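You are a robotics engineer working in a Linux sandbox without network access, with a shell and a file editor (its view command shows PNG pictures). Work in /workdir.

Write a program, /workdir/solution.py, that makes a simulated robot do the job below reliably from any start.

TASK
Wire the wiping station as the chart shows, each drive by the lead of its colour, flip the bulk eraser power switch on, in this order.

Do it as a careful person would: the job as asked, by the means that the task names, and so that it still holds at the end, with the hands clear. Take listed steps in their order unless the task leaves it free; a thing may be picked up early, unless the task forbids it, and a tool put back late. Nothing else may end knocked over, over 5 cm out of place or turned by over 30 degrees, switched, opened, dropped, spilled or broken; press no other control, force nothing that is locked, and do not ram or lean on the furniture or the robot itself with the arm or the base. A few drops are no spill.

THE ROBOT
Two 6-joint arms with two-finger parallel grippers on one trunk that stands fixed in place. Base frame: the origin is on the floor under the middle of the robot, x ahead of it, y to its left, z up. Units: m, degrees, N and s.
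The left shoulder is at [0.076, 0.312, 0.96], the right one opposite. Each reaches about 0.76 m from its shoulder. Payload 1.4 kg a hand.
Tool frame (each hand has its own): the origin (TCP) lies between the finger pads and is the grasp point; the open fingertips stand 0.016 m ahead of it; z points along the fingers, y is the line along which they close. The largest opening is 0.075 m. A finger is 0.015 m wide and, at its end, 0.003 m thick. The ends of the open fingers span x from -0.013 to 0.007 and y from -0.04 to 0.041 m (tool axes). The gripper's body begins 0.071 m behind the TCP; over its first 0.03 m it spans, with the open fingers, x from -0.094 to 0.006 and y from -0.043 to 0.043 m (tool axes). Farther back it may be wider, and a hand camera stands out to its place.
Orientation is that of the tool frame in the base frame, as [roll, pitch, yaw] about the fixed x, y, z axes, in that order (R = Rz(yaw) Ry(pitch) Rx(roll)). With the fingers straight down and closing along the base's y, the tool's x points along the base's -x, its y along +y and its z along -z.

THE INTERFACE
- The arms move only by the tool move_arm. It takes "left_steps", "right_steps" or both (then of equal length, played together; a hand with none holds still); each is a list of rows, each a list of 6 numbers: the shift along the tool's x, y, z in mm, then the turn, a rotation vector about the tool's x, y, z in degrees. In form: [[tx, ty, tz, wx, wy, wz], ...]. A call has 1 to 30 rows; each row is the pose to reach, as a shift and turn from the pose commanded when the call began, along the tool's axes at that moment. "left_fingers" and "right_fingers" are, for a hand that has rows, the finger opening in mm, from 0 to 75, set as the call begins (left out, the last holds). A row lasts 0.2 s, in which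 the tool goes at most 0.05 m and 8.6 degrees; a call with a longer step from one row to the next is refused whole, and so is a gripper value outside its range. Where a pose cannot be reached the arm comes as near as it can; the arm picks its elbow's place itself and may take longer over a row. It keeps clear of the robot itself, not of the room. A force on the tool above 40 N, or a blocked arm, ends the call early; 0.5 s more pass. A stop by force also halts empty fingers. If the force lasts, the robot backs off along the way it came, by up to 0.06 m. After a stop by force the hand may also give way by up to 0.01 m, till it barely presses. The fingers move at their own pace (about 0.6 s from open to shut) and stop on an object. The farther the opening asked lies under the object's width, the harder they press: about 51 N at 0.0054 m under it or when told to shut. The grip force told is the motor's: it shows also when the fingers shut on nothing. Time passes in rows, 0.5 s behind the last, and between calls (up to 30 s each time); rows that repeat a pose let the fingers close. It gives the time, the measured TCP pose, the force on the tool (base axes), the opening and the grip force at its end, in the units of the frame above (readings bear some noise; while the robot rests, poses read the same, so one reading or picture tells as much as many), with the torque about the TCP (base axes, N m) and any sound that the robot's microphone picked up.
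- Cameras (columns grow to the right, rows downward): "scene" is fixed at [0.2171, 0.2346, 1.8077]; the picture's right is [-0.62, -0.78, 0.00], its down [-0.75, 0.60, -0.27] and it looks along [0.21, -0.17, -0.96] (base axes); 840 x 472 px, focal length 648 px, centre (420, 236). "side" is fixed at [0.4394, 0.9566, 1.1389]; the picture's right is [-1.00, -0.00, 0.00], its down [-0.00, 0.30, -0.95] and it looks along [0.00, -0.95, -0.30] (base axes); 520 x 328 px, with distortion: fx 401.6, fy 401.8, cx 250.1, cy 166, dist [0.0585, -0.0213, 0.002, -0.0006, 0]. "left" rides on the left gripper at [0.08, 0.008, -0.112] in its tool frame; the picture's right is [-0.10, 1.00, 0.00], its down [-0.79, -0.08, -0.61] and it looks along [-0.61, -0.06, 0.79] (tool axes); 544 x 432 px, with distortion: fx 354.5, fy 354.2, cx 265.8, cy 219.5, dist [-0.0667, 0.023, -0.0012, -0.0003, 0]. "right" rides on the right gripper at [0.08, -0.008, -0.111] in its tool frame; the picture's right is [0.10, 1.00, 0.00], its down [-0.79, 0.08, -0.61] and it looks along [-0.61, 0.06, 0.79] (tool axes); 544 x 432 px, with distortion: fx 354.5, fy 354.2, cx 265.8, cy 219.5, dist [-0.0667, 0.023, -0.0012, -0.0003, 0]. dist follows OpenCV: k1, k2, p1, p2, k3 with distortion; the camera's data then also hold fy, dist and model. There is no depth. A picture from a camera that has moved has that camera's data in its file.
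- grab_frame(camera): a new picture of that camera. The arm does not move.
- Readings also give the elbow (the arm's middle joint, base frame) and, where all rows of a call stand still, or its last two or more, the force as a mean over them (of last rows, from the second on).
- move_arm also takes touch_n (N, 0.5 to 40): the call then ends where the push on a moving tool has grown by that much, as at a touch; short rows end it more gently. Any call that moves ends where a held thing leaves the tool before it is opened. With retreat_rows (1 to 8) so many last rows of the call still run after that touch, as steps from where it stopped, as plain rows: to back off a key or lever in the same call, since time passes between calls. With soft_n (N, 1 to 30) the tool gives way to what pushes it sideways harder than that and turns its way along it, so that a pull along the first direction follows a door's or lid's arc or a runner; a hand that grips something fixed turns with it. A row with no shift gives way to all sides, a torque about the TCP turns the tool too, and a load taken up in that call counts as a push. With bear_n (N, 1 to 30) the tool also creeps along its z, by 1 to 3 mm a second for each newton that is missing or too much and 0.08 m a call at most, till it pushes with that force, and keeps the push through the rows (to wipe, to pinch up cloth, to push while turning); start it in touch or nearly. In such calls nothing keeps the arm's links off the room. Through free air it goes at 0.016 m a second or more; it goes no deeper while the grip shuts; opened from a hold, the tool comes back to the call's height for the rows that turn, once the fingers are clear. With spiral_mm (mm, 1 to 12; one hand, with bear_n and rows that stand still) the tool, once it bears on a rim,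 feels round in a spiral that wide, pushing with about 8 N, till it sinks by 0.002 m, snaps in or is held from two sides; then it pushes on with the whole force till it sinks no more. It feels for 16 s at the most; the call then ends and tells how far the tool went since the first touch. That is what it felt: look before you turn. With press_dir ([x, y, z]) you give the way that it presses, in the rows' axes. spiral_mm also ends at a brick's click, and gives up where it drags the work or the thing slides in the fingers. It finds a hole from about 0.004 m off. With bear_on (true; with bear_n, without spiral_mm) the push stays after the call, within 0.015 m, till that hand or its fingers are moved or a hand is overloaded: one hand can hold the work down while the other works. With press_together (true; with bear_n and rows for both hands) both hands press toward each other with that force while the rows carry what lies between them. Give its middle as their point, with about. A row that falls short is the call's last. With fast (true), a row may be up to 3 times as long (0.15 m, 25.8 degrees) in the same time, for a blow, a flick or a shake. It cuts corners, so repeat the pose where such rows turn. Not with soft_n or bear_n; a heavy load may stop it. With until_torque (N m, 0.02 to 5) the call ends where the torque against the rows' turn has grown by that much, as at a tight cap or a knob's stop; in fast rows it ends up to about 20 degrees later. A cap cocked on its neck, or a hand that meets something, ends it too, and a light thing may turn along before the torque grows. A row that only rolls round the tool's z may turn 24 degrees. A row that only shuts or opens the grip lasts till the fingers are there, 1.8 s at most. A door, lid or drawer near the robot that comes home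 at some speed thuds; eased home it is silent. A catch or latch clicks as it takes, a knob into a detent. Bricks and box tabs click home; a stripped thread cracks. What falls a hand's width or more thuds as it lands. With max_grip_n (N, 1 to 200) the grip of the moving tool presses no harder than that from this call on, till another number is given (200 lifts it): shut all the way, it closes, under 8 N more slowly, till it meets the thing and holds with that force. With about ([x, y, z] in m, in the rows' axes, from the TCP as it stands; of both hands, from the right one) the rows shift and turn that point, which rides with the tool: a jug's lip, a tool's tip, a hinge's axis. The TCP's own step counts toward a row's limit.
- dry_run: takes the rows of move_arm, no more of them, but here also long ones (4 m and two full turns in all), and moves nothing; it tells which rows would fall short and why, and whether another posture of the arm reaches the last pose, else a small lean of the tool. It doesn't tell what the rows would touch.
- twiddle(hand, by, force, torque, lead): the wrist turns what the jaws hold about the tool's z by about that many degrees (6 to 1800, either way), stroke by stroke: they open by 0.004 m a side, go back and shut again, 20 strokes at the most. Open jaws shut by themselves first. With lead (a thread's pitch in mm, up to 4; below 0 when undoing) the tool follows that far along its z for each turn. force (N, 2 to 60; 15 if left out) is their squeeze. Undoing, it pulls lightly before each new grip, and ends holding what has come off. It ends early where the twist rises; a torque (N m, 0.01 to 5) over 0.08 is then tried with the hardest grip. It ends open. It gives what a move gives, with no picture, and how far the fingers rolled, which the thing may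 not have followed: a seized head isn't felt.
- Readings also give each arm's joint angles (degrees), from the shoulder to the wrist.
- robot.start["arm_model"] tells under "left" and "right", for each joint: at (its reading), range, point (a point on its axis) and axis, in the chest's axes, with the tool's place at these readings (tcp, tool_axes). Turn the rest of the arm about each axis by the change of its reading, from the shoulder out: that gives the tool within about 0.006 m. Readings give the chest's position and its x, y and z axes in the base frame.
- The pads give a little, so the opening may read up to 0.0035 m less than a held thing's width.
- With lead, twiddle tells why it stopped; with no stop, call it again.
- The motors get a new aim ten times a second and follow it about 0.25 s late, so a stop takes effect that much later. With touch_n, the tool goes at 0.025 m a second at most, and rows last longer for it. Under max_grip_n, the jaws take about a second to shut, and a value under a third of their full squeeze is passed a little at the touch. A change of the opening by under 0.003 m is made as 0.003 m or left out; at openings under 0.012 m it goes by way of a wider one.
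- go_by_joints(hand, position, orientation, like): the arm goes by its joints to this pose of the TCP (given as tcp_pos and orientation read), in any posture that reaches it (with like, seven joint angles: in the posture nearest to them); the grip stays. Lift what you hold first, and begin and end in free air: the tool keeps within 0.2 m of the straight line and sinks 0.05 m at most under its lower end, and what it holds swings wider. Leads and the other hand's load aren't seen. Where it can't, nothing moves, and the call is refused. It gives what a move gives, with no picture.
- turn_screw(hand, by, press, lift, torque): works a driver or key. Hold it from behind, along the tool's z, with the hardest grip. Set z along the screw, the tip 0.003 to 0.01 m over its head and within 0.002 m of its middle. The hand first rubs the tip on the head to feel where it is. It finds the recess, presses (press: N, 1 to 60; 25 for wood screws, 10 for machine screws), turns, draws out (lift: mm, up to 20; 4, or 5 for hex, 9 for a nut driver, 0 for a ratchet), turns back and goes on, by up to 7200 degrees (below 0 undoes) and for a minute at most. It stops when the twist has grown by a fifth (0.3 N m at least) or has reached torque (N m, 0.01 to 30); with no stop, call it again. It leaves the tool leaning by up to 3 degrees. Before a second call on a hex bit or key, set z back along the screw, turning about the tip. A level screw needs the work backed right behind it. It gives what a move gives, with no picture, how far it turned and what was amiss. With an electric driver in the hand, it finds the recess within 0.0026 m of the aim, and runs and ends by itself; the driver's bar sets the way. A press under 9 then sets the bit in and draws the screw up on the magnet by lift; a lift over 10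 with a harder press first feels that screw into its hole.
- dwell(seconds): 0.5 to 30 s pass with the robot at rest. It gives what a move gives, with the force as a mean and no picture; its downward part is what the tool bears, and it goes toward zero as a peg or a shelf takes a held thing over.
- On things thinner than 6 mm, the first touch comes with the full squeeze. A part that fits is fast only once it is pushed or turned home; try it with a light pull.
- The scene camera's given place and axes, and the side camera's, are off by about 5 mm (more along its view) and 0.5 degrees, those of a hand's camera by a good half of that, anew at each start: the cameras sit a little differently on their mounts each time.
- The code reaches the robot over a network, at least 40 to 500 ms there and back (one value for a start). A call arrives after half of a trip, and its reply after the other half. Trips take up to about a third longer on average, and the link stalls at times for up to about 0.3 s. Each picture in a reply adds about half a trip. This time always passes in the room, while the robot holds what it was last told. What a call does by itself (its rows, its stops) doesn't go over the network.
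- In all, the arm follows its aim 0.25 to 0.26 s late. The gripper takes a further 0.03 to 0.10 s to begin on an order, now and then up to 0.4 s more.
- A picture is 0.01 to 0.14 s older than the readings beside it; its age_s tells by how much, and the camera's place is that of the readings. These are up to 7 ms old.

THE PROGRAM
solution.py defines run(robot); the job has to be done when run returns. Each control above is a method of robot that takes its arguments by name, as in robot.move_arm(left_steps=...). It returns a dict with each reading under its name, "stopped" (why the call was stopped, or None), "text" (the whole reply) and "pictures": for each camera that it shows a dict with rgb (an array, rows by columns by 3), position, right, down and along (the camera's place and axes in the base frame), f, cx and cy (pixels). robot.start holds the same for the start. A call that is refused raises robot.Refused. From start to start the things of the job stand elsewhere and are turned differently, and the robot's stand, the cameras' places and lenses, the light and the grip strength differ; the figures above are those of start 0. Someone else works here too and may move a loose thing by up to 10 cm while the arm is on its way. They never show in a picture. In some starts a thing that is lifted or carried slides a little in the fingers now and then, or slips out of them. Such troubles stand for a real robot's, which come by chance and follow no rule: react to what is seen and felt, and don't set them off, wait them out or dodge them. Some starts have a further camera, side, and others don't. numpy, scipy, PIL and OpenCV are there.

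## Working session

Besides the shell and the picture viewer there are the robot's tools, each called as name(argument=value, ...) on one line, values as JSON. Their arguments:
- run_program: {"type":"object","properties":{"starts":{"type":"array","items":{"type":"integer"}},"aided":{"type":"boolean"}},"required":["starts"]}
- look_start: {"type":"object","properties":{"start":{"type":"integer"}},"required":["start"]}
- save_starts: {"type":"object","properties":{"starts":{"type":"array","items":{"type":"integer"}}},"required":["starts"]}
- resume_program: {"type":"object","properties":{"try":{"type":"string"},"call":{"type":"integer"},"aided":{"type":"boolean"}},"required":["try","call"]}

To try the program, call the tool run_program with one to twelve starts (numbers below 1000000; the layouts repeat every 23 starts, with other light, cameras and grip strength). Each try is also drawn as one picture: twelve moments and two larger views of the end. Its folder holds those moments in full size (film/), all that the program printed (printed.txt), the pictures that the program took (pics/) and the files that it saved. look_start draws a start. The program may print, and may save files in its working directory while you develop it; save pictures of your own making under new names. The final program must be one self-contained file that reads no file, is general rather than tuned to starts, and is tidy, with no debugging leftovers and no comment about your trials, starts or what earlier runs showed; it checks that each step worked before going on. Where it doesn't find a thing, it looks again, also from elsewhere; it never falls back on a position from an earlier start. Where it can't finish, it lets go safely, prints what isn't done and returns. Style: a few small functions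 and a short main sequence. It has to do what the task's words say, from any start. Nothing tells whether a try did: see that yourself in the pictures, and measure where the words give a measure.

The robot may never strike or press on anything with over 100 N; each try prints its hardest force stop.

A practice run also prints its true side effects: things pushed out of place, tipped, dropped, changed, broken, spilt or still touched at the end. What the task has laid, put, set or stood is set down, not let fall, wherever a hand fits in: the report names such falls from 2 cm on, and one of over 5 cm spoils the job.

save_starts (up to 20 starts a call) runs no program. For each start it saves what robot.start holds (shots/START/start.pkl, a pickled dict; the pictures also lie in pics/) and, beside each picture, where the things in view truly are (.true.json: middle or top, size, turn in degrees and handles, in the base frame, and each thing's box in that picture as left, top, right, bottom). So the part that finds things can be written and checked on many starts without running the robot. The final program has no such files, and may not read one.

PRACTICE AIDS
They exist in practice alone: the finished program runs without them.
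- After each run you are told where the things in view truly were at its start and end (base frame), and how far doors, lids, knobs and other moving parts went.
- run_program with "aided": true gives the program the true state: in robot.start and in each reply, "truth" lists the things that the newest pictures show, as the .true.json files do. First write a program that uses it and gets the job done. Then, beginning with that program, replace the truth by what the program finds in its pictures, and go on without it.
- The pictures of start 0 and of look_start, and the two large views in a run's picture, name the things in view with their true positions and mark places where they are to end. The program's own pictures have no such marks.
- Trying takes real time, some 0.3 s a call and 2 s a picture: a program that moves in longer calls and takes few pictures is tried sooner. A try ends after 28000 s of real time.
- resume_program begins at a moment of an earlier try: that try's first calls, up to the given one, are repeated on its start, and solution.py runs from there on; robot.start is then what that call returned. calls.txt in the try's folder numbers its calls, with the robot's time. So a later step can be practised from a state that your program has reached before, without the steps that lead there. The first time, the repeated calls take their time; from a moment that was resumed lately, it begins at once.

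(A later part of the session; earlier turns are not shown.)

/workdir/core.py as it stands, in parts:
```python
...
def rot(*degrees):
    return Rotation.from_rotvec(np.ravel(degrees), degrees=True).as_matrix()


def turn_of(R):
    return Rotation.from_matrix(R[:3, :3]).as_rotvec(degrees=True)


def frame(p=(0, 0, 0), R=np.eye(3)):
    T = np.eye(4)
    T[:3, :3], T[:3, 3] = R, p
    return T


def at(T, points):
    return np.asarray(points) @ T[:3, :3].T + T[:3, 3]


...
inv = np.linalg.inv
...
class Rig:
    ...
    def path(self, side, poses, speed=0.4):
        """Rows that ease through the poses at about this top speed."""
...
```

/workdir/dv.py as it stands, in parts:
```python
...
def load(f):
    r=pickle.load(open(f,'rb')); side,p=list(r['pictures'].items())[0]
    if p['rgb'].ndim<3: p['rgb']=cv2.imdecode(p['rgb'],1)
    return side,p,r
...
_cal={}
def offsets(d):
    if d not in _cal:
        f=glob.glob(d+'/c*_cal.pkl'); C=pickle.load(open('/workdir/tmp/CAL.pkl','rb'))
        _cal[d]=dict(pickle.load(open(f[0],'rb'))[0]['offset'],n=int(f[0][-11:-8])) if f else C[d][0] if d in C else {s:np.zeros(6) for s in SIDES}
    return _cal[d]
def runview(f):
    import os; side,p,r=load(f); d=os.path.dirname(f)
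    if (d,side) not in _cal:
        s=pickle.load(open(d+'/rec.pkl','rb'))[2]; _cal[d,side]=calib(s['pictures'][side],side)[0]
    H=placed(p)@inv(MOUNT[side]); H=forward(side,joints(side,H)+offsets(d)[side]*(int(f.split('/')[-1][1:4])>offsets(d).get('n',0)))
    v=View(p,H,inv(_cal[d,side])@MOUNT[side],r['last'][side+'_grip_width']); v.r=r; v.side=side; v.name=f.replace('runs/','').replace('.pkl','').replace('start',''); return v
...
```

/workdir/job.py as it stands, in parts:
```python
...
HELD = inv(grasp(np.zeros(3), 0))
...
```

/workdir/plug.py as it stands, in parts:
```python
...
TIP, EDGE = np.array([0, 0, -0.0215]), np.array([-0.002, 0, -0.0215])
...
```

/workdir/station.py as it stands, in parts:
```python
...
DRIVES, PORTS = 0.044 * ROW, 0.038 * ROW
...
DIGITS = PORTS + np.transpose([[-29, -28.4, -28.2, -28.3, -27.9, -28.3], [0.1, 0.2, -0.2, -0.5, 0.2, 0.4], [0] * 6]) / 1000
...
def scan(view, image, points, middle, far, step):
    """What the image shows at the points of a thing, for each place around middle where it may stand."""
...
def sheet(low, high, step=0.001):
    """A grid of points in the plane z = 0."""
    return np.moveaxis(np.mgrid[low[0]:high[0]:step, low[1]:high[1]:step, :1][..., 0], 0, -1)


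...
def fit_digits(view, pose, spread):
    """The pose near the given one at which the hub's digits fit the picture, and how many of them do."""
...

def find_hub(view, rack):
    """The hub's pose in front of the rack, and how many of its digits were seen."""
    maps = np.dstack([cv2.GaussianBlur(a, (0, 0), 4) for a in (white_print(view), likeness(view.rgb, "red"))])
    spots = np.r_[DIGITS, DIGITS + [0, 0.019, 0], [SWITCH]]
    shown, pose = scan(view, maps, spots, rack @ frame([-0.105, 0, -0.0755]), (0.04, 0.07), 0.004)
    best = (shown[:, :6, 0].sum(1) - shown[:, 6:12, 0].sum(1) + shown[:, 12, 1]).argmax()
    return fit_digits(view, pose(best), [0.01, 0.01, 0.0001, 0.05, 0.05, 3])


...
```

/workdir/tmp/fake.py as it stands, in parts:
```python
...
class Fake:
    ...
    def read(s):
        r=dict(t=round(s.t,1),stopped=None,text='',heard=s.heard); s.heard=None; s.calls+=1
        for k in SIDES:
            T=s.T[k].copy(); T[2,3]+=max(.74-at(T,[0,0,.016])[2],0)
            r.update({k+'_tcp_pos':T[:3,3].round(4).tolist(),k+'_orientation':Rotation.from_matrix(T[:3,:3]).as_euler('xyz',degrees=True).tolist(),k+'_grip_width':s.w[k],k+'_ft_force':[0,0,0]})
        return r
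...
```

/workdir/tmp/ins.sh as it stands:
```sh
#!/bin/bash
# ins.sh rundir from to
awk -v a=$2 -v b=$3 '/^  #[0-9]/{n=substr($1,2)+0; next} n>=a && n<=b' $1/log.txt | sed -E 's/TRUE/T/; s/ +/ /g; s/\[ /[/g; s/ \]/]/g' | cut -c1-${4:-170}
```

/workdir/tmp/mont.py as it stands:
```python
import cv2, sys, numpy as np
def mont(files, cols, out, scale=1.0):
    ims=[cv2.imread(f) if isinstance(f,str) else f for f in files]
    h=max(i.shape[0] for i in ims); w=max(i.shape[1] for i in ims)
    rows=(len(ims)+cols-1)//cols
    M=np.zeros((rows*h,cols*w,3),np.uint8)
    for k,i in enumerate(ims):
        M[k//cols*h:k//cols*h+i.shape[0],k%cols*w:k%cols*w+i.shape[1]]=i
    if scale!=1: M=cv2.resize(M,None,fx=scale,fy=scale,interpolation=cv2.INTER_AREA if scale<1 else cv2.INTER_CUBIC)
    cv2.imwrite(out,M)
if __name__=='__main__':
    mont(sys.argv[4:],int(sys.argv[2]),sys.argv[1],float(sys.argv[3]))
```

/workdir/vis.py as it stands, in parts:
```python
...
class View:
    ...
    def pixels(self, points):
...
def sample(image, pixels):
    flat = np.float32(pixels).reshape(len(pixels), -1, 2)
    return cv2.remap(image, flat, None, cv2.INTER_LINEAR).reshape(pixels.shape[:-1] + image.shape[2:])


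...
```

View /workdir/tmp/a.png

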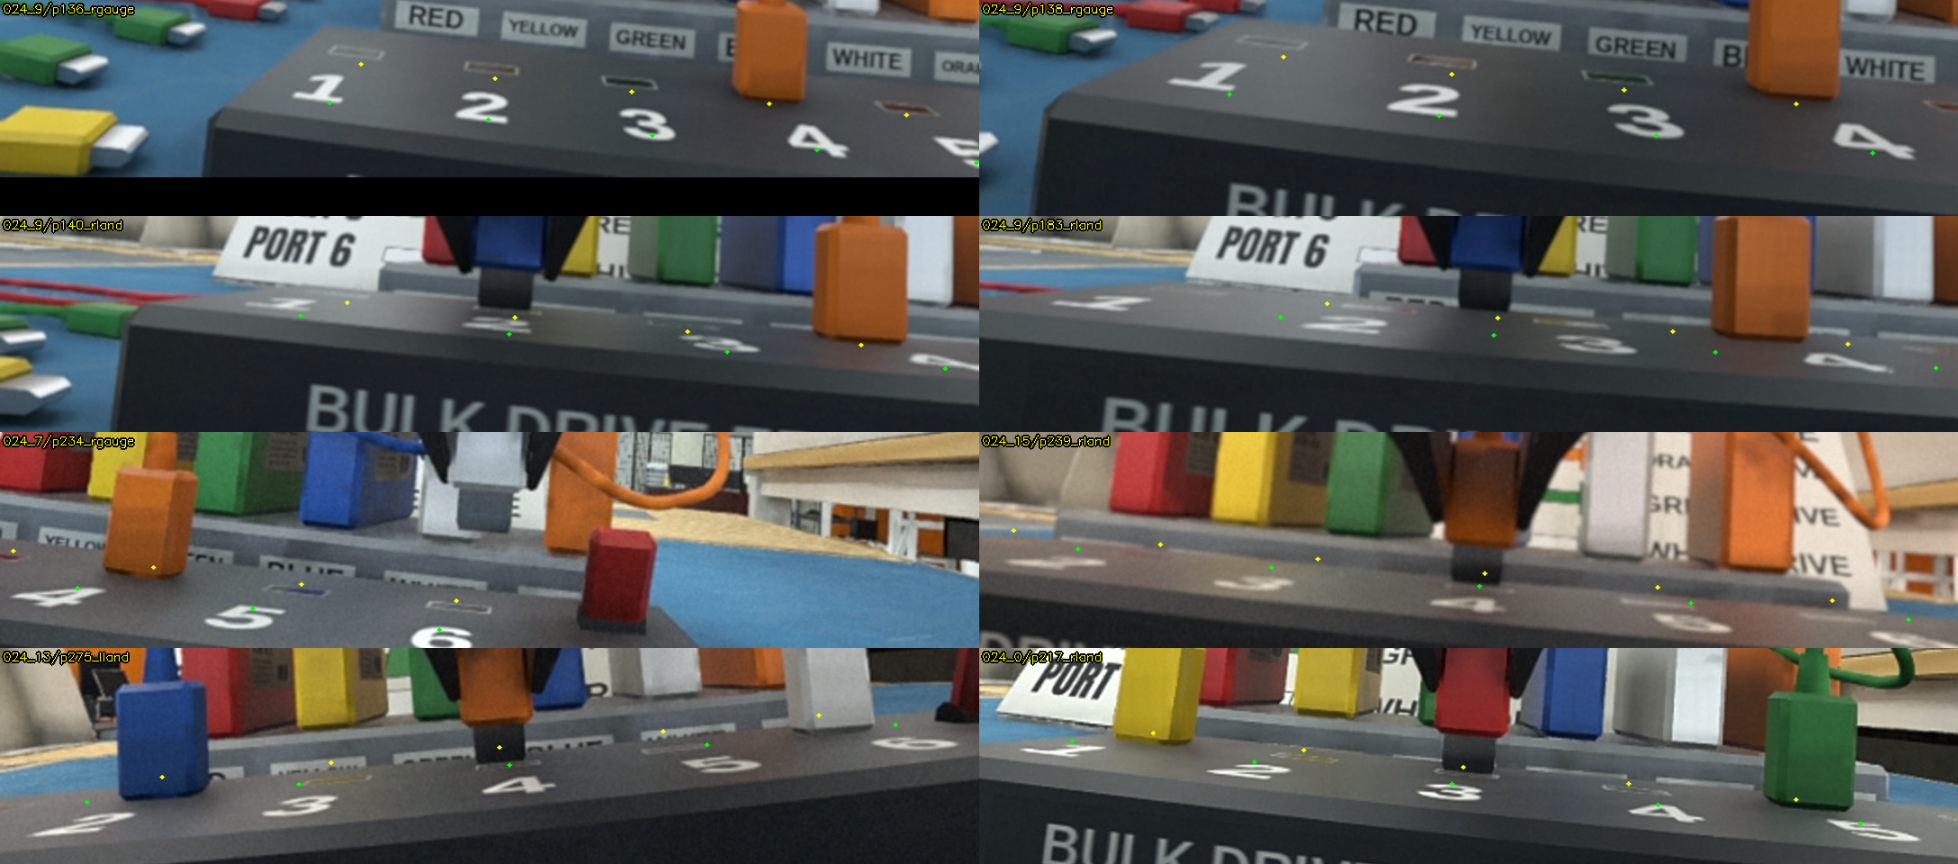

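```bash
cd /workdir; tmp/ins.sh runs/024_start9 134 166 200; grep -E '^  #1(4[0-9]|5[0-9]|60) ' runs/024_start9/log.txt; cat tmp/show.py; python3 tmp/show.py 3 .9 runs/024_start9/p14[246]* runs/024_start9/p15[149]*
```

```text
 blue hub 136_rgauge q 0.79 [590.2 59.2 844.] [0.5 0.1 4.2] [-1.3 -1.3 0.5] miss [-36. -1.2 43.9] [-0.5 -0.3 -0.] T [0.424, 0.129, 0.837] y5 t1
 blue hub 138_rgauge q 0.79 [589.9 60.4 844.] [0.4 0.6 4.4] [-0.9 -1.1 -0.7] miss [4.2 -7.2 18.8] [-0.4 -0.2 -0.8] T [0.464, 0.126, 0.812] y4 t0
 held 3.500000000000002 0.0161
 blue hub 140_rland q 0.79 [589.9 60. 842.2] [0.4 0.8 4.2] [0.2 -0.8 -1.] miss [4. -0.1 -0.1] [-0. 0.1 0.7] T [0.465, 0.133, 0.79] y5 t0
 shift [-0.8 -0. 0.1] level -0.1
 blue hub 142_rdraw_back q 0.81 [590.2 59.9 842.] [0.4 0.8 4.3] [0. 0. 0.] miss [-0.5 -1.5 -3.7] [0.6 -0.6 -0.1] T [0.461, 0.132, 0.787] y4 t1
SEAT 17 
 blue hub 144_rseat q 0.80 [588.8 60.2 844.7] [0.6 -0.1 4.2] [-0.4 -0. 0.] miss [-0.1 -1.8 -6.2] [0. 0. 0.4] T [0.461, 0.132, 0.783] y5 t1
SEAT 22 
 blue hub 146_rseat q 0.81 [588.3 61.2 844.3] [0.4 0.6 4.3] [0. 0. 0.] miss [0.1 -1.7 -7.4] [0.1 -0. 0.4] T [0.461, 0.132, 0.783] y5 t0
SEAT 26 
 blue hub 151_rseat q 0.81 [590. 59.2 844.] [0.4 0.6 4.2] [-1.8 -0.2 -0.3] miss [0.8 -1.2 -8.2] [-0.3 0.2 0.4] T [0.462, 0.132, 0.782] y4 t1
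EVENT 152 seat stopped in row 5 (right hand): the arm was blocked (hand on something outside); the commanded pose is now the measured one None
SEAT 28 
 blue hub 154_rseat q 0.82 [588.8 61.6 844.2] [0.4 0.9 4.4] [-0.3 0.1 0.] miss [-0.4 -1.3 -9.3] [0.1 0.9 0.2] T [0.462, 0.132, 0.782] y4 t2
PULL 8 [-0.0008 -0.0006 0.002] 
PULL 18 [-0.0104 0.0015 0.0011] 
PULL 27 [0.0011 0.0045 0.0367] 
 blue hub 159_rgauge q 0.75 [588.8 60.1 846.6] [0.7 0.1 4.4] [0. 0. 0.] miss [-43.8 -2.3 18.8] [-1. 1.6 1.] T [0.419, 0.128, 0.81] y5 t2
 blue hub 161_rgauge q 0.84 [589.1 60.6 843.9] [0.4 0.3 4.5] [0. 0. -0.] miss [1.1 -6.8 22.5] [-0.1 -0.4 -0.8] T [0.464, 0.126, 0.813] y3 t1
 held 2.7000000000000006 0.016
 blue hub 163_rland q 0.76 [589.4 60.1 842.3] [0.4 0.8 4.6] [-0. 0. 0.] miss [9.1 1.7 -1.] [0. -0.2 0.1] T [0.471, 0.135, 0.79] y4 t0
 shift [-3.7 -0. 0.3] level -0.7
 blue hub 165_rdraw_back q 0.74 [590.1 59.7 841.6] [0.3 1.1 4.3] [-0. 0.1 0.] miss [-4.3 1. -0.3] [-0.2 -1.1 -0.1] T [0.461, 0.135, 0.79] y4 t1
 blue hub 167_rland q 0.75 [588.8 60.8 842.2] [0.3 0.9 4.3] [-0. 0. 0.] miss [7.3 -2.2 -0.2] [-0.2 -0.3 0.5] T [0.474, 0.132, 0.79] y4 t0
  #141 move t=229.9 (1261s) r:[0.4524, 0.1369, 0.7891] w=0.0161 F=[-3.4, -5.1, 4.8] draw_back  
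  #143 move t=232.9 (1284s) r:[0.452, 0.1377, 0.7876] w=0.0161 F=[1.1, 0.8, -1.8] seat  
  #145 move t=235.9 (1309s) r:[0.4514, 0.1381, 0.7873] w=0.0161 F=[-1.8, -5.9, -2.3] seat  
  #147 move t=237.6 (1318s) r:[0.4514, 0.1385, 0.7878] w=0.026 F=[-1.5, -2.1, 0.3] grip_higher  
  #148 move t=240.7 (1329s) r:[0.4505, 0.1378, 0.7887] w=0.026 F=[2.1, 3.5, -1.1] grip_higher  
  #149 move t=241.7 (1334s) r:[0.4511, 0.1372, 0.7889] w=0.016 F=[0.9, 1.1, -0.6] grip_higher  
  #150 move t=244.4 (1354s) r:[0.4512, 0.1367, 0.7871] w=0.016 F=[-5.9, -7.9, 1.9] seat  
  #152 move t=246.3 (1366s) r:[0.4485, 0.1385, 0.7862] w=0.016 F=[0.3, 0.6, 3.1] seat stopped in row 5 (right hand): the arm was blocked (hand on something outside); the commanded pose is now the measured one 
  #153 go_b t=247.1 (1370s) r:[0.45, 0.1381, 0.7877] w=0.016 F=[1.2, 0.9, 1.1] seat  
  #155 move t=249.4 (1384s) r:[0.4492, 0.1375, 0.7896] w=0.016 F=[6.2, 7.8, -7.6] pull_out  
  #156 move t=251.2 (1400s) r:[0.4392, 0.1384, 0.7911] w=0.016 F=[3.1, 4.6, -5.2] pull_out  
  #157 move t=253.1 (1415s) r:[0.439, 0.1416, 0.8272] w=0.016 F=[-0.4, -2.5, 0.3] pull_out  
  #158 move t=253.9 (1421s) r:[0.4078, 0.1321, 0.8116] w=0.016 F=[3.6, 5.7, -3.5] gauge  
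  #160 move t=255.3 (1431s) r:[0.4528, 0.132, 0.819] w=0.016 F=[-3.0, -5.2, 0.8] gauge  
import sys,pickle,cv2,glob,numpy as np
sys.path.insert(0,'/workdir/tmp')
from mont import mont
def img(f,flip=True):
    r=pickle.load(open(f,'rb')); k,p=list(r['pictures'].items())[0]; im=(p['rgb'] if p['rgb'].ndim==3 else cv2.imdecode(p['rgb'],1))[...,::-1]
    if flip and k in('left','right'): im=im[::-1,::-1]
    im=im.copy()
    if k=='scene': im=cv2.resize(im,(544,306),interpolation=cv2.INTER_AREA)
    cv2.putText(im,f.replace('runs/','').replace('.pkl',''),(3,14),0,.5,(0,0,0),3); cv2.putText(im,f.replace('runs/','').replace('.pkl',''),(3,14),0,.5,(0,255,255),1)
    return im
if __name__=='__main__':
    mont([img(f) for f in sys.argv[3:]],int(sys.argv[1]),'/workdir/tmp/a.png',float(sys.argv[2]))
```

View /workdir/tmp/a.png

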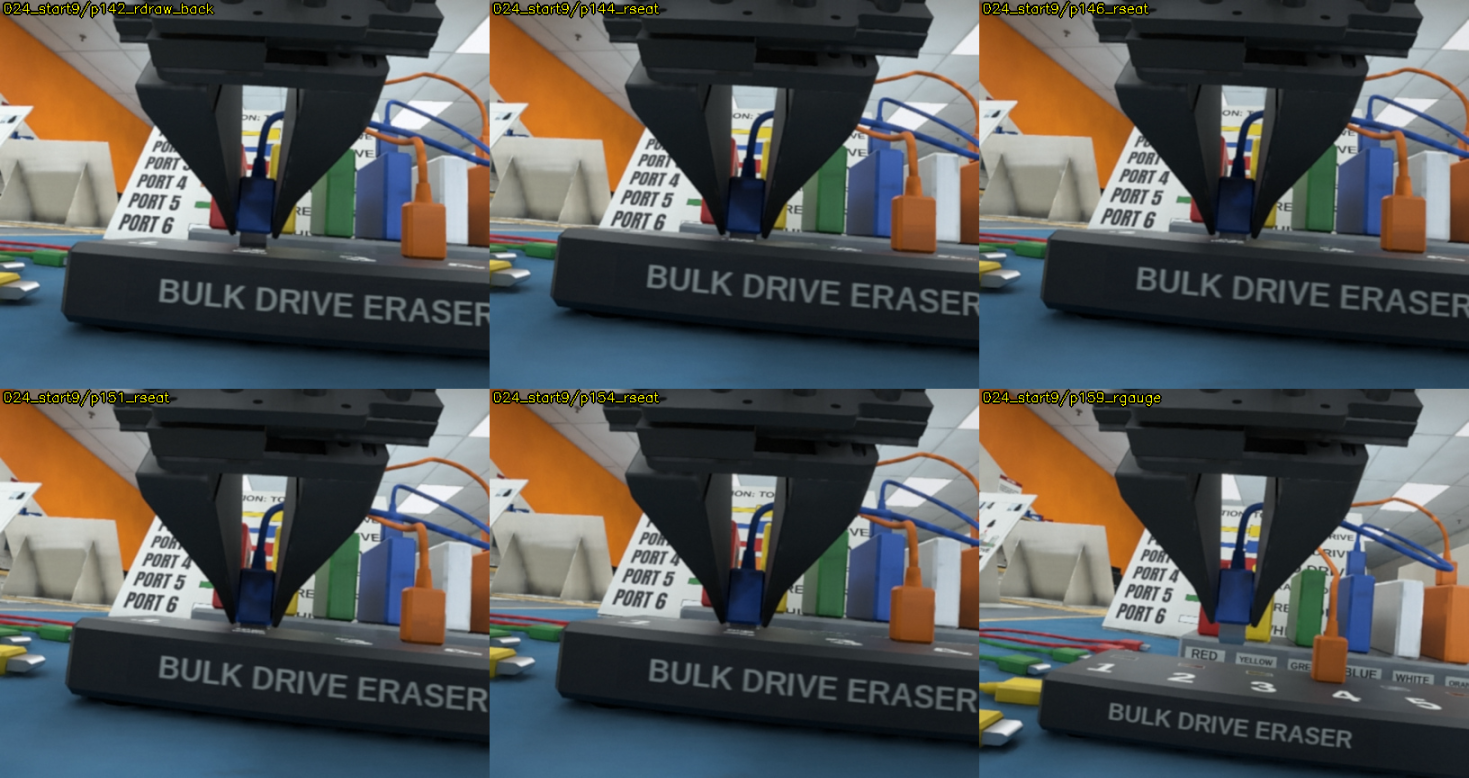

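```bash
cd /workdir; cat > tmp/h4.py <<'E'
# cache: all hub views of 024 with the tracked rack fit
import sys,re; sys.path.insert(0,'/workdir')
from dv import *
from station import *
out=[]
for d in sorted(glob.glob('runs/024_start*')):
    st=pickle.load(open(glob.glob(d+'/c*_cal.pkl')[0],'rb'))[1][0]
    for l in open(d+'/log.txt'):
        m=re.match(r'\s+(\w+) hub (\d+_\w+) q ([\d.]+) \[(.*?)\] \[(.*?)\].*miss \[(.*?)\] \[(.*?)\] ?(\w*) ?(?:TRUE \[(.*?)\])?',l)
        if not m: continue
        a=lambda s:np.array([float(x) for x in s.replace(',',' ').split()])
        out.append(dict(d=d,f=f'{d}/p{m[2]}.pkl',col=m[1],rack=frame(a(m[4])/1000,rot(a(m[5]))),hub=st['hub'],port=st['ports'].index(m[1]),miss=a(m[6]),snap='snap' in l,true=a(m[9]) if m[9] else None,drives=st['drives']))
pickle.dump(out,open('tmp/hubviews.pkl','wb')); print(len(out))
ims=[]
for o in out[::4]:
    v=runview(o['f']); H=o['rack']@o['hub']
    g=sheet((-0.055,-0.125),(0.005,0.125),0.0006)
    im=sample(v.rgb,v.pixels(at(H,g)))[::-1,::-1,::-1].astype('u1').copy()
    for p in DIGITS: cv2.circle(im,(int((0.125-p[1])/.0006),int((0.005-p[0])/.0006)),1,(0,0,255),-1)
    cv2.putText(im,o['f'][14:-4],(2,10),0,.4,(0,255,255),1); ims.append(im)
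mont(ims,4,'tmp/a.png',1)
E
python3 tmp/h4.py
```

```text
154
```

View /workdir/tmp/a.png

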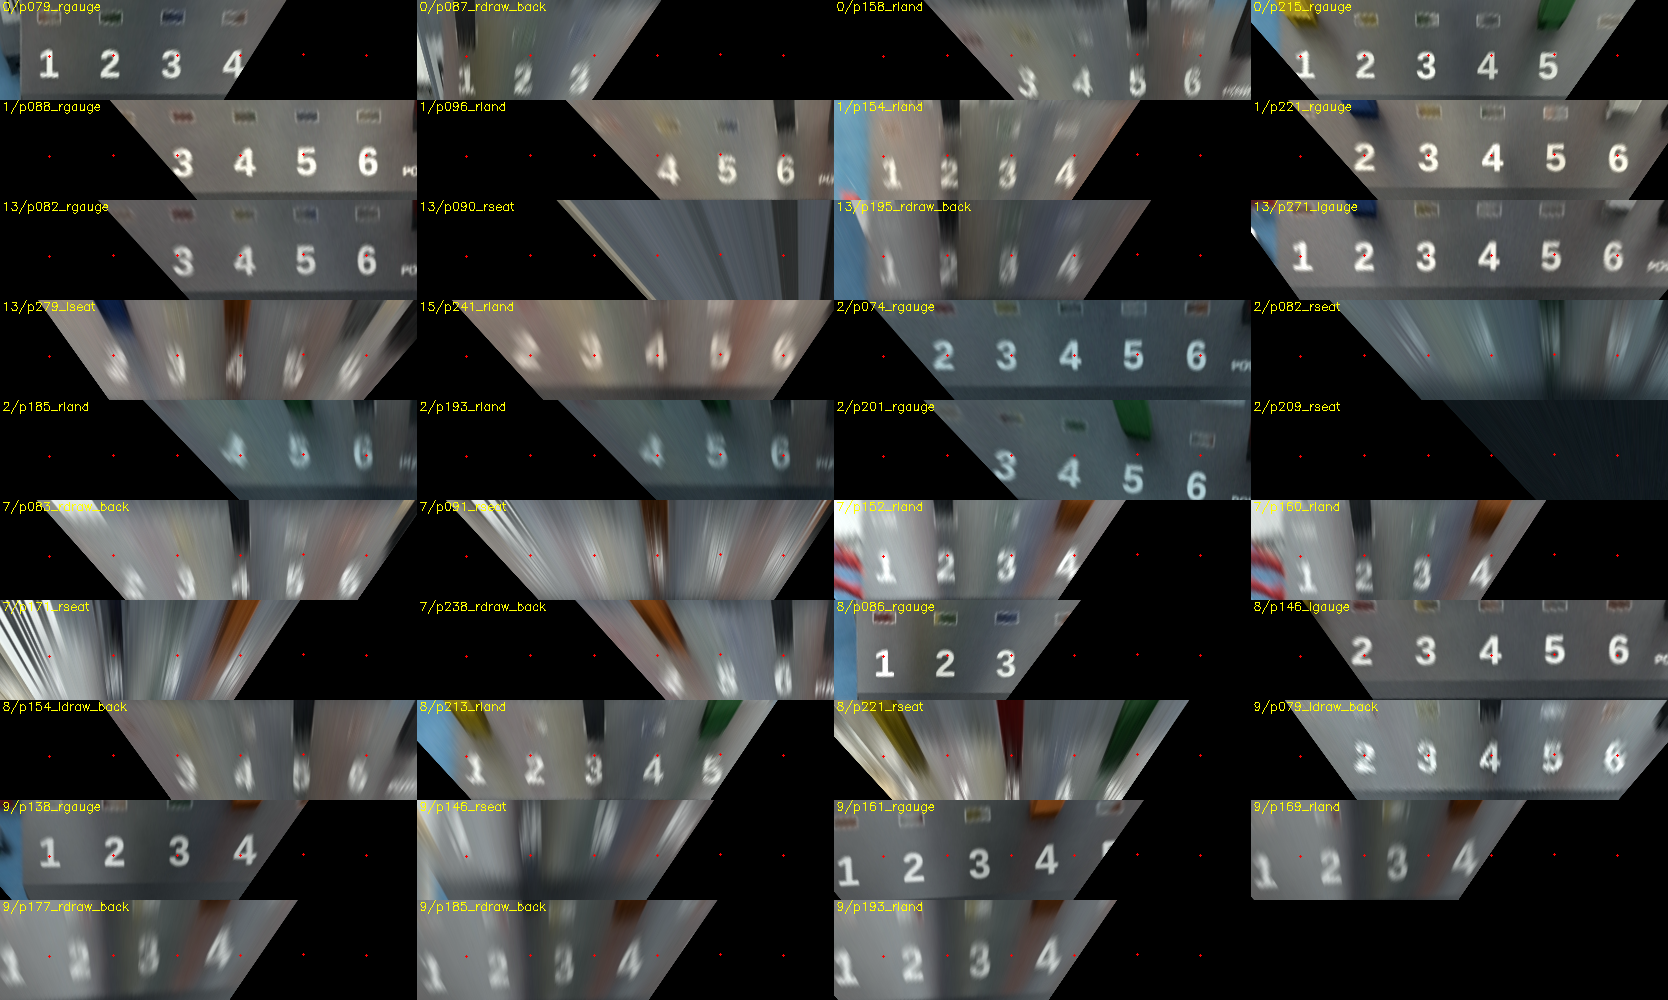

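```bash
cd /workdir; python3 - <<'E'
import re
s=open('station.py').read()
s=s.replace('''def find_hub(view, rack):
    """The hub's pose in front of the rack, and how many of its digits were seen."""''','''def find_hub(view, guess, far):
    """The hub's pose within far (ahead, aside) of the guess, and how many of its digits were seen."""''')
s=s.replace('''scan(view, maps, spots, rack @ frame([-0.105, 0, -0.0755]), (0.04, 0.07), 0.004)''','''scan(view, maps, spots, guess, far, 0.004)''')
open('station.py','w').write(s)
E
cat > tmp/h5.py <<'E'
# replay insertions: cache rack fits + held for each look
import sys,re; sys.path.insert(0,'/workdir')
from dv import *
from job import *
out=[]
for d in sorted(glob.glob('runs/024_start*')):
    st=pickle.load(open(glob.glob(d+'/c*_cal.pkl')[0],'rb'))[1][0]; cur=None; rack=st['rack']
    for l in open(d+'/log.txt'):
        if l.startswith('   held') and 'h' not in out[-1]: out[-1]['h']=float(l.split()[1])/1000
        m=re.match(r'\s+(\w+) (hub|drive) (\d+_\w+) q ([\d.]+) \[(.*?)\] \[(.*?)\].*miss \[(.*?)\] \[(.*?)\] ?(\w*) ?(?:TRUE \[(.*?)\])?',l)
        if not m or 'unplug' in m[3]: continue
        a=lambda s:np.array([float(x) for x in s.replace(',',' ').split()])
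        if (m[1],m[2])!=cur: cur=(m[1],m[2]); out.append(dict(d=d,col=m[1],end=m[2],st=st,looks=[]))
        out[-1]['looks'].append(dict(f=f'{d}/p{m[3]}.pkl',rack=frame(a(m[5])/1000,rot(a(m[6]))),miss=a(m[7]),snap='snap' in l,true=a(m[10]) if m[10] else None))
pickle.dump(out,open('tmp/ins024.pkl','wb')); print(len(out))
E
python3 tmp/h5.py
cat > tmp/h6.py <<'E'
import sys,re; sys.path.insert(0,'/workdir')
from dv import *
from job import *
for I in pickle.load(open('tmp/ins024.pkl','rb')):
    if I['end']!='hub' or 'h' not in I: continue
    st=I['st']; hub=st['hub'].copy(); held=HELD@frame([0,0,I['h']]); k=st['ports'].index(I['col']); txt=f"{I['d'][14:]} {I['col'][:3]}"; prev=''
    for L in I['looks'][:9]:
        v=runview(L['f']); rack=L['rack']; kind=L['f'].split('_')[-1][1]
        if kind=='g':
            H=rack@hub
            if prev!='g': H,n=find_hub(v,H,(0.02,0.018))
            H,n=fit_digits(v,H,[.005,.005,.003,.3,.1,1.5])
            dd=inv(rack@hub)@H
            if n>=3: hub=inv(rack)@H
            txt+=f" G{n}[{dd[0,3]*1e3:.1f},{dd[1,3]*1e3:.1f},{dd[2,3]*1e3:.1f};{turn_of(dd)[2]:.1f}]"
        else:
            m0=at(inv(rack@hub@frame(PORTS[k]))@v.hand@held,TIP)*1e3
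            H,n=fit_digits(v,rack@hub,[.001,.001,.001,.15,.1,.3])
            m=at(inv(H@frame(PORTS[k]))@v.hand@held,TIP)*1e3
            t=f"/{L['true'][2]*1e3-790:.0f}" if L['true'] is not None else ''
            txt+=f" {kind.upper()}({m0[0]:.0f},{m0[1]:.1f},{m0[2]:.1f}|{n}|{m[0]:.0f},{m[1]:.1f},{m[2]:.1f}{t})"
        prev=kind
    print(txt)
E
python3 tmp/h6.py
```

```text
41
0 yel G3[-1.3,1.0,-1.3;0.1] G3[0.1,-0.0,-0.1;-0.1] L(5,-2.0,-0.1|3|6,-2.0,-0.4/0) L(4,-0.3,-0.1|3|5,-0.6,-0.4/0) A(-0,-0.0,-3.6|3|1,-0.2,-3.9/-4) S(-1,-0.1,-8.0|0|-1,-0.8,-8.1/-9)
0 gre G5[-1.0,1.0,-1.3;-0.1] G3[0.1,0.4,0.4;-0.1] L(4,-1.3,-0.8|4|4,-1.1,0.2/0) A(-4,-0.9,-4.0|0|-4,-0.9,-4.0/-3) S(-5,-0.8,-8.6|3|-4,-0.4,-9.1/-9)
0 red G5[-2.3,0.7,-0.5;-0.3] G4[0.3,0.0,-0.7;0.0] L(4,-0.0,-0.4|5|4,-0.0,-0.2/0) A(-1,-0.1,-5.4|5|0,-0.2,-5.0/-5) S(-1,-0.3,-9.3|3|1,-0.3,-9.2/-9)
1 whi G3[-0.5,-1.1,-1.3;-0.0] G3[-0.0,0.5,0.3;-0.4] L(-0,-0.0,-1.8|3|-1,-0.3,-1.9/-2) L(-0,-0.2,-2.8|3|-1,-0.6,-2.4/-3) L(0,-0.4,-3.3|3|-1,-0.5,-2.7/-3) S(-2,0.1,-9.6|0|-2,0.1,-9.6/-9)
1 blu G5[-1.6,-1.4,-0.9;0.2] G4[0.2,0.3,0.1;-0.2] L(3,-0.8,0.0|3|3,-1.0,0.2/0) A(-5,-0.0,-4.8|0|-5,-0.0,-4.8/-4) S(-5,0.5,-7.6|2|-5,0.5,-8.4/-9)
1 ora G5[-1.7,-0.5,-1.1;0.3] G4[0.0,-0.6,1.1;-0.2] L(4,0.1,-0.5|5|4,0.0,0.3) A(-4,-0.2,-5.1|0|-4,-0.2,-5.1) S(-4,-0.6,-9.0|2|-6,-0.7,-8.5)
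13 whi G4[1.9,-0.2,-1.6;-0.2] G3[0.2,-0.1,0.5;0.5] L(3,-0.4,-0.6|2|3,-0.9,0.2/0) A(-2,-0.4,-3.8|1|-2,-0.6,-3.3/-4) S(-3,-0.4,-8.6|0|-3,-0.4,-8.6/-9)
13 blu G5[0.1,-0.4,0.2;-0.0] G4[0.5,-0.1,-1.2;-0.2] L(3,-0.4,0.8|3|3,-0.4,0.6/0) A(-7,-0.3,-1.7|3|-6,0.0,-2.0/-3) S(-7,-0.0,-2.2|2|-6,0.0,-2.1/-3) S(-7,-0.3,-2.2|3|-6,-0.1,-2.2/-3) S(-8,-0.2,-8.1|0|-8,-1.0,-8.1/-9)
13 ora G6[1.8,0.8,-0.9;-0.2] G4[0.2,0.3,-0.5;0.3] L(5,0.6,1.2|4|5,1.0,0.4) A(-4,0.7,-1.4|4|-4,-0.1,-2.3) S(-4,0.6,-7.7|2|-3,-0.1,-8.4)
15 ora G5[0.7,0.5,0.1;0.3] G4[-0.2,0.1,0.5;-0.2] L(5,1.3,0.4|2|5,1.3,0.6) L(2,-2.1,0.2|2|3,-2.2,0.4) L(2,-0.7,0.0|2|2,-0.6,0.5) A(-7,-0.9,-4.0|1|-7,-0.2,-3.3) S(-8,-0.7,-8.0|0|-8,-0.7,-8.0)
2 gre G5[-0.1,2.1,-0.1;-0.1] G3[0.0,-0.4,0.0;0.2] L(3,-0.0,0.3|4|4,0.3,0.1/0) A(-2,-0.5,-4.0|3|-3,-0.1,-3.8/-4) S(-3,-0.7,-8.5|1|-2,0.3,-8.9/-9)
2 whi G3[-0.5,2.0,0.8;-0.2] G2[-1.3,0.5,-0.4;-0.1] L(1,-1.0,-2.4|3|-1,-0.9,-1.9/-3) L(1,-0.7,-2.6|3|-0,-0.8,-2.0/-3) A(1,-0.8,-2.9|3|-0,-0.8,-2.1/-3) L(1,-0.7,-3.0|3|-0,-0.8,-2.0/-3) A(1,-0.8,-2.7|3|-0,-0.8,-2.2/-3) L(2,-0.6,-2.9|3|0,-0.4,-2.2/-3) A(1,-0.6,-2.8|3|-0,-0.7,-2.2/-3)
7 ora G5[-0.4,1.4,-0.0;-0.0] G4[0.2,0.0,-0.6;-0.1] L(4,-1.1,-1.8|1|3,-1.2,-1.4) A(4,-1.0,-2.6|1|4,-0.5,-2.0) L(4,-0.7,-1.8|3|4,-0.6,-1.6) A(4,-0.9,-3.1|1|4,-0.6,-2.6) S(3,-0.7,-6.8|1|2,-1.7,-7.7) S(3,-0.5,-9.2|0|4,-0.7,-9.5)
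7 blu G4[-0.8,0.9,-0.1;0.2] G4[0.2,-0.4,-0.4;-0.1] L(4,-1.1,-1.7|2|5,-1.6,-1.2/-1) L(8,1.5,-0.6|3|9,0.8,-0.6/0) A(3,1.2,-3.2|2|4,0.3,-2.9/-3) L(3,1.2,-1.8|2|5,1.0,-1.8/-2) A(3,1.1,-3.3|2|3,0.1,-2.8/-3) L(3,1.3,-2.4|1|4,0.4,-1.7/-2) A(3,1.0,-3.3|2|3,-0.1,-3.1/-3)
7 whi G3[-2.1,1.5,-0.8;0.5] G2[0.6,-0.1,0.1;0.1] L(5,-1.2,-0.9|2|4,-1.5,-0.8/-1) A(3,-1.0,-3.0|1|3,-1.0,-2.7/-3) S(1,-0.4,-6.6|0|1,-0.4,-6.6/-7) S(-10,-0.7,-9.0|0|-10,-0.7,-9.0/-9)
8 yel G3[-1.5,0.2,-1.0;0.3] G3[-0.0,-0.0,-0.2;0.1] L(12,-2.7,-1.2|1|13,-3.6,-0.9/0) L(8,-0.2,-3.7|0|8,-0.2,-3.7/-3) S(6,-0.2,-9.3|1|6,-0.9,-9.8/-9)
8 gre G4[0.2,-0.2,0.7;0.2] G4[0.6,0.3,-1.1;-0.6] L(4,2.1,0.2|4|5,2.0,-0.0/0) L(5,-0.1,-0.1|4|5,-0.1,0.0/0) A(-4,-0.3,-3.2|2|-4,-0.6,-2.5/-3) S(-3,0.3,-8.5|2|-4,-0.2,-8.9/-9)
8 red G5[-2.2,0.2,0.9;-0.3] G4[0.5,-0.2,-1.4;0.2] L(3,-0.8,-1.3|4|3,-0.7,-1.0/0) L(8,0.3,-2.8|4|7,0.3,-2.2/-2) A(8,0.3,-3.5|4|7,0.2,-2.9/-2) S(8,-0.2,-6.3|0|8,-0.2,-6.3/-5) S(8,-0.3,-9.8|4|7,0.0,-9.3/-9)
9 ora G6[0.2,-0.1,-0.1;0.1] G4[-0.2,-0.0,0.2;0.0] L(5,0.9,0.5|5|5,0.6,0.2) A(-4,0.6,-2.4|5|-4,0.1,-2.2) S(-3,0.6,-5.3|4|-4,-0.0,-4.6) S(-4,0.5,-8.9|4|-4,0.1,-8.6)
9 blu G4[-1.3,-1.3,2.2;0.7] G4[0.5,0.2,-1.3;-0.2] L(6,0.2,-0.5|2|5,1.0,-0.3/0) A(2,-0.3,-3.0|1|2,0.0,-2.8/-3) S(2,-0.6,-5.6|1|3,0.0,-6.9/-7) S(3,-0.6,-6.8|0|3,-2.0,-6.8/-7) S(0,-0.4,-6.7|1|0,0.2,-6.6/-8) S(1,-0.5,-7.3|1|0,0.2,-6.6/-8) G3[-7.0,-16.9,1.3;2.3]
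```

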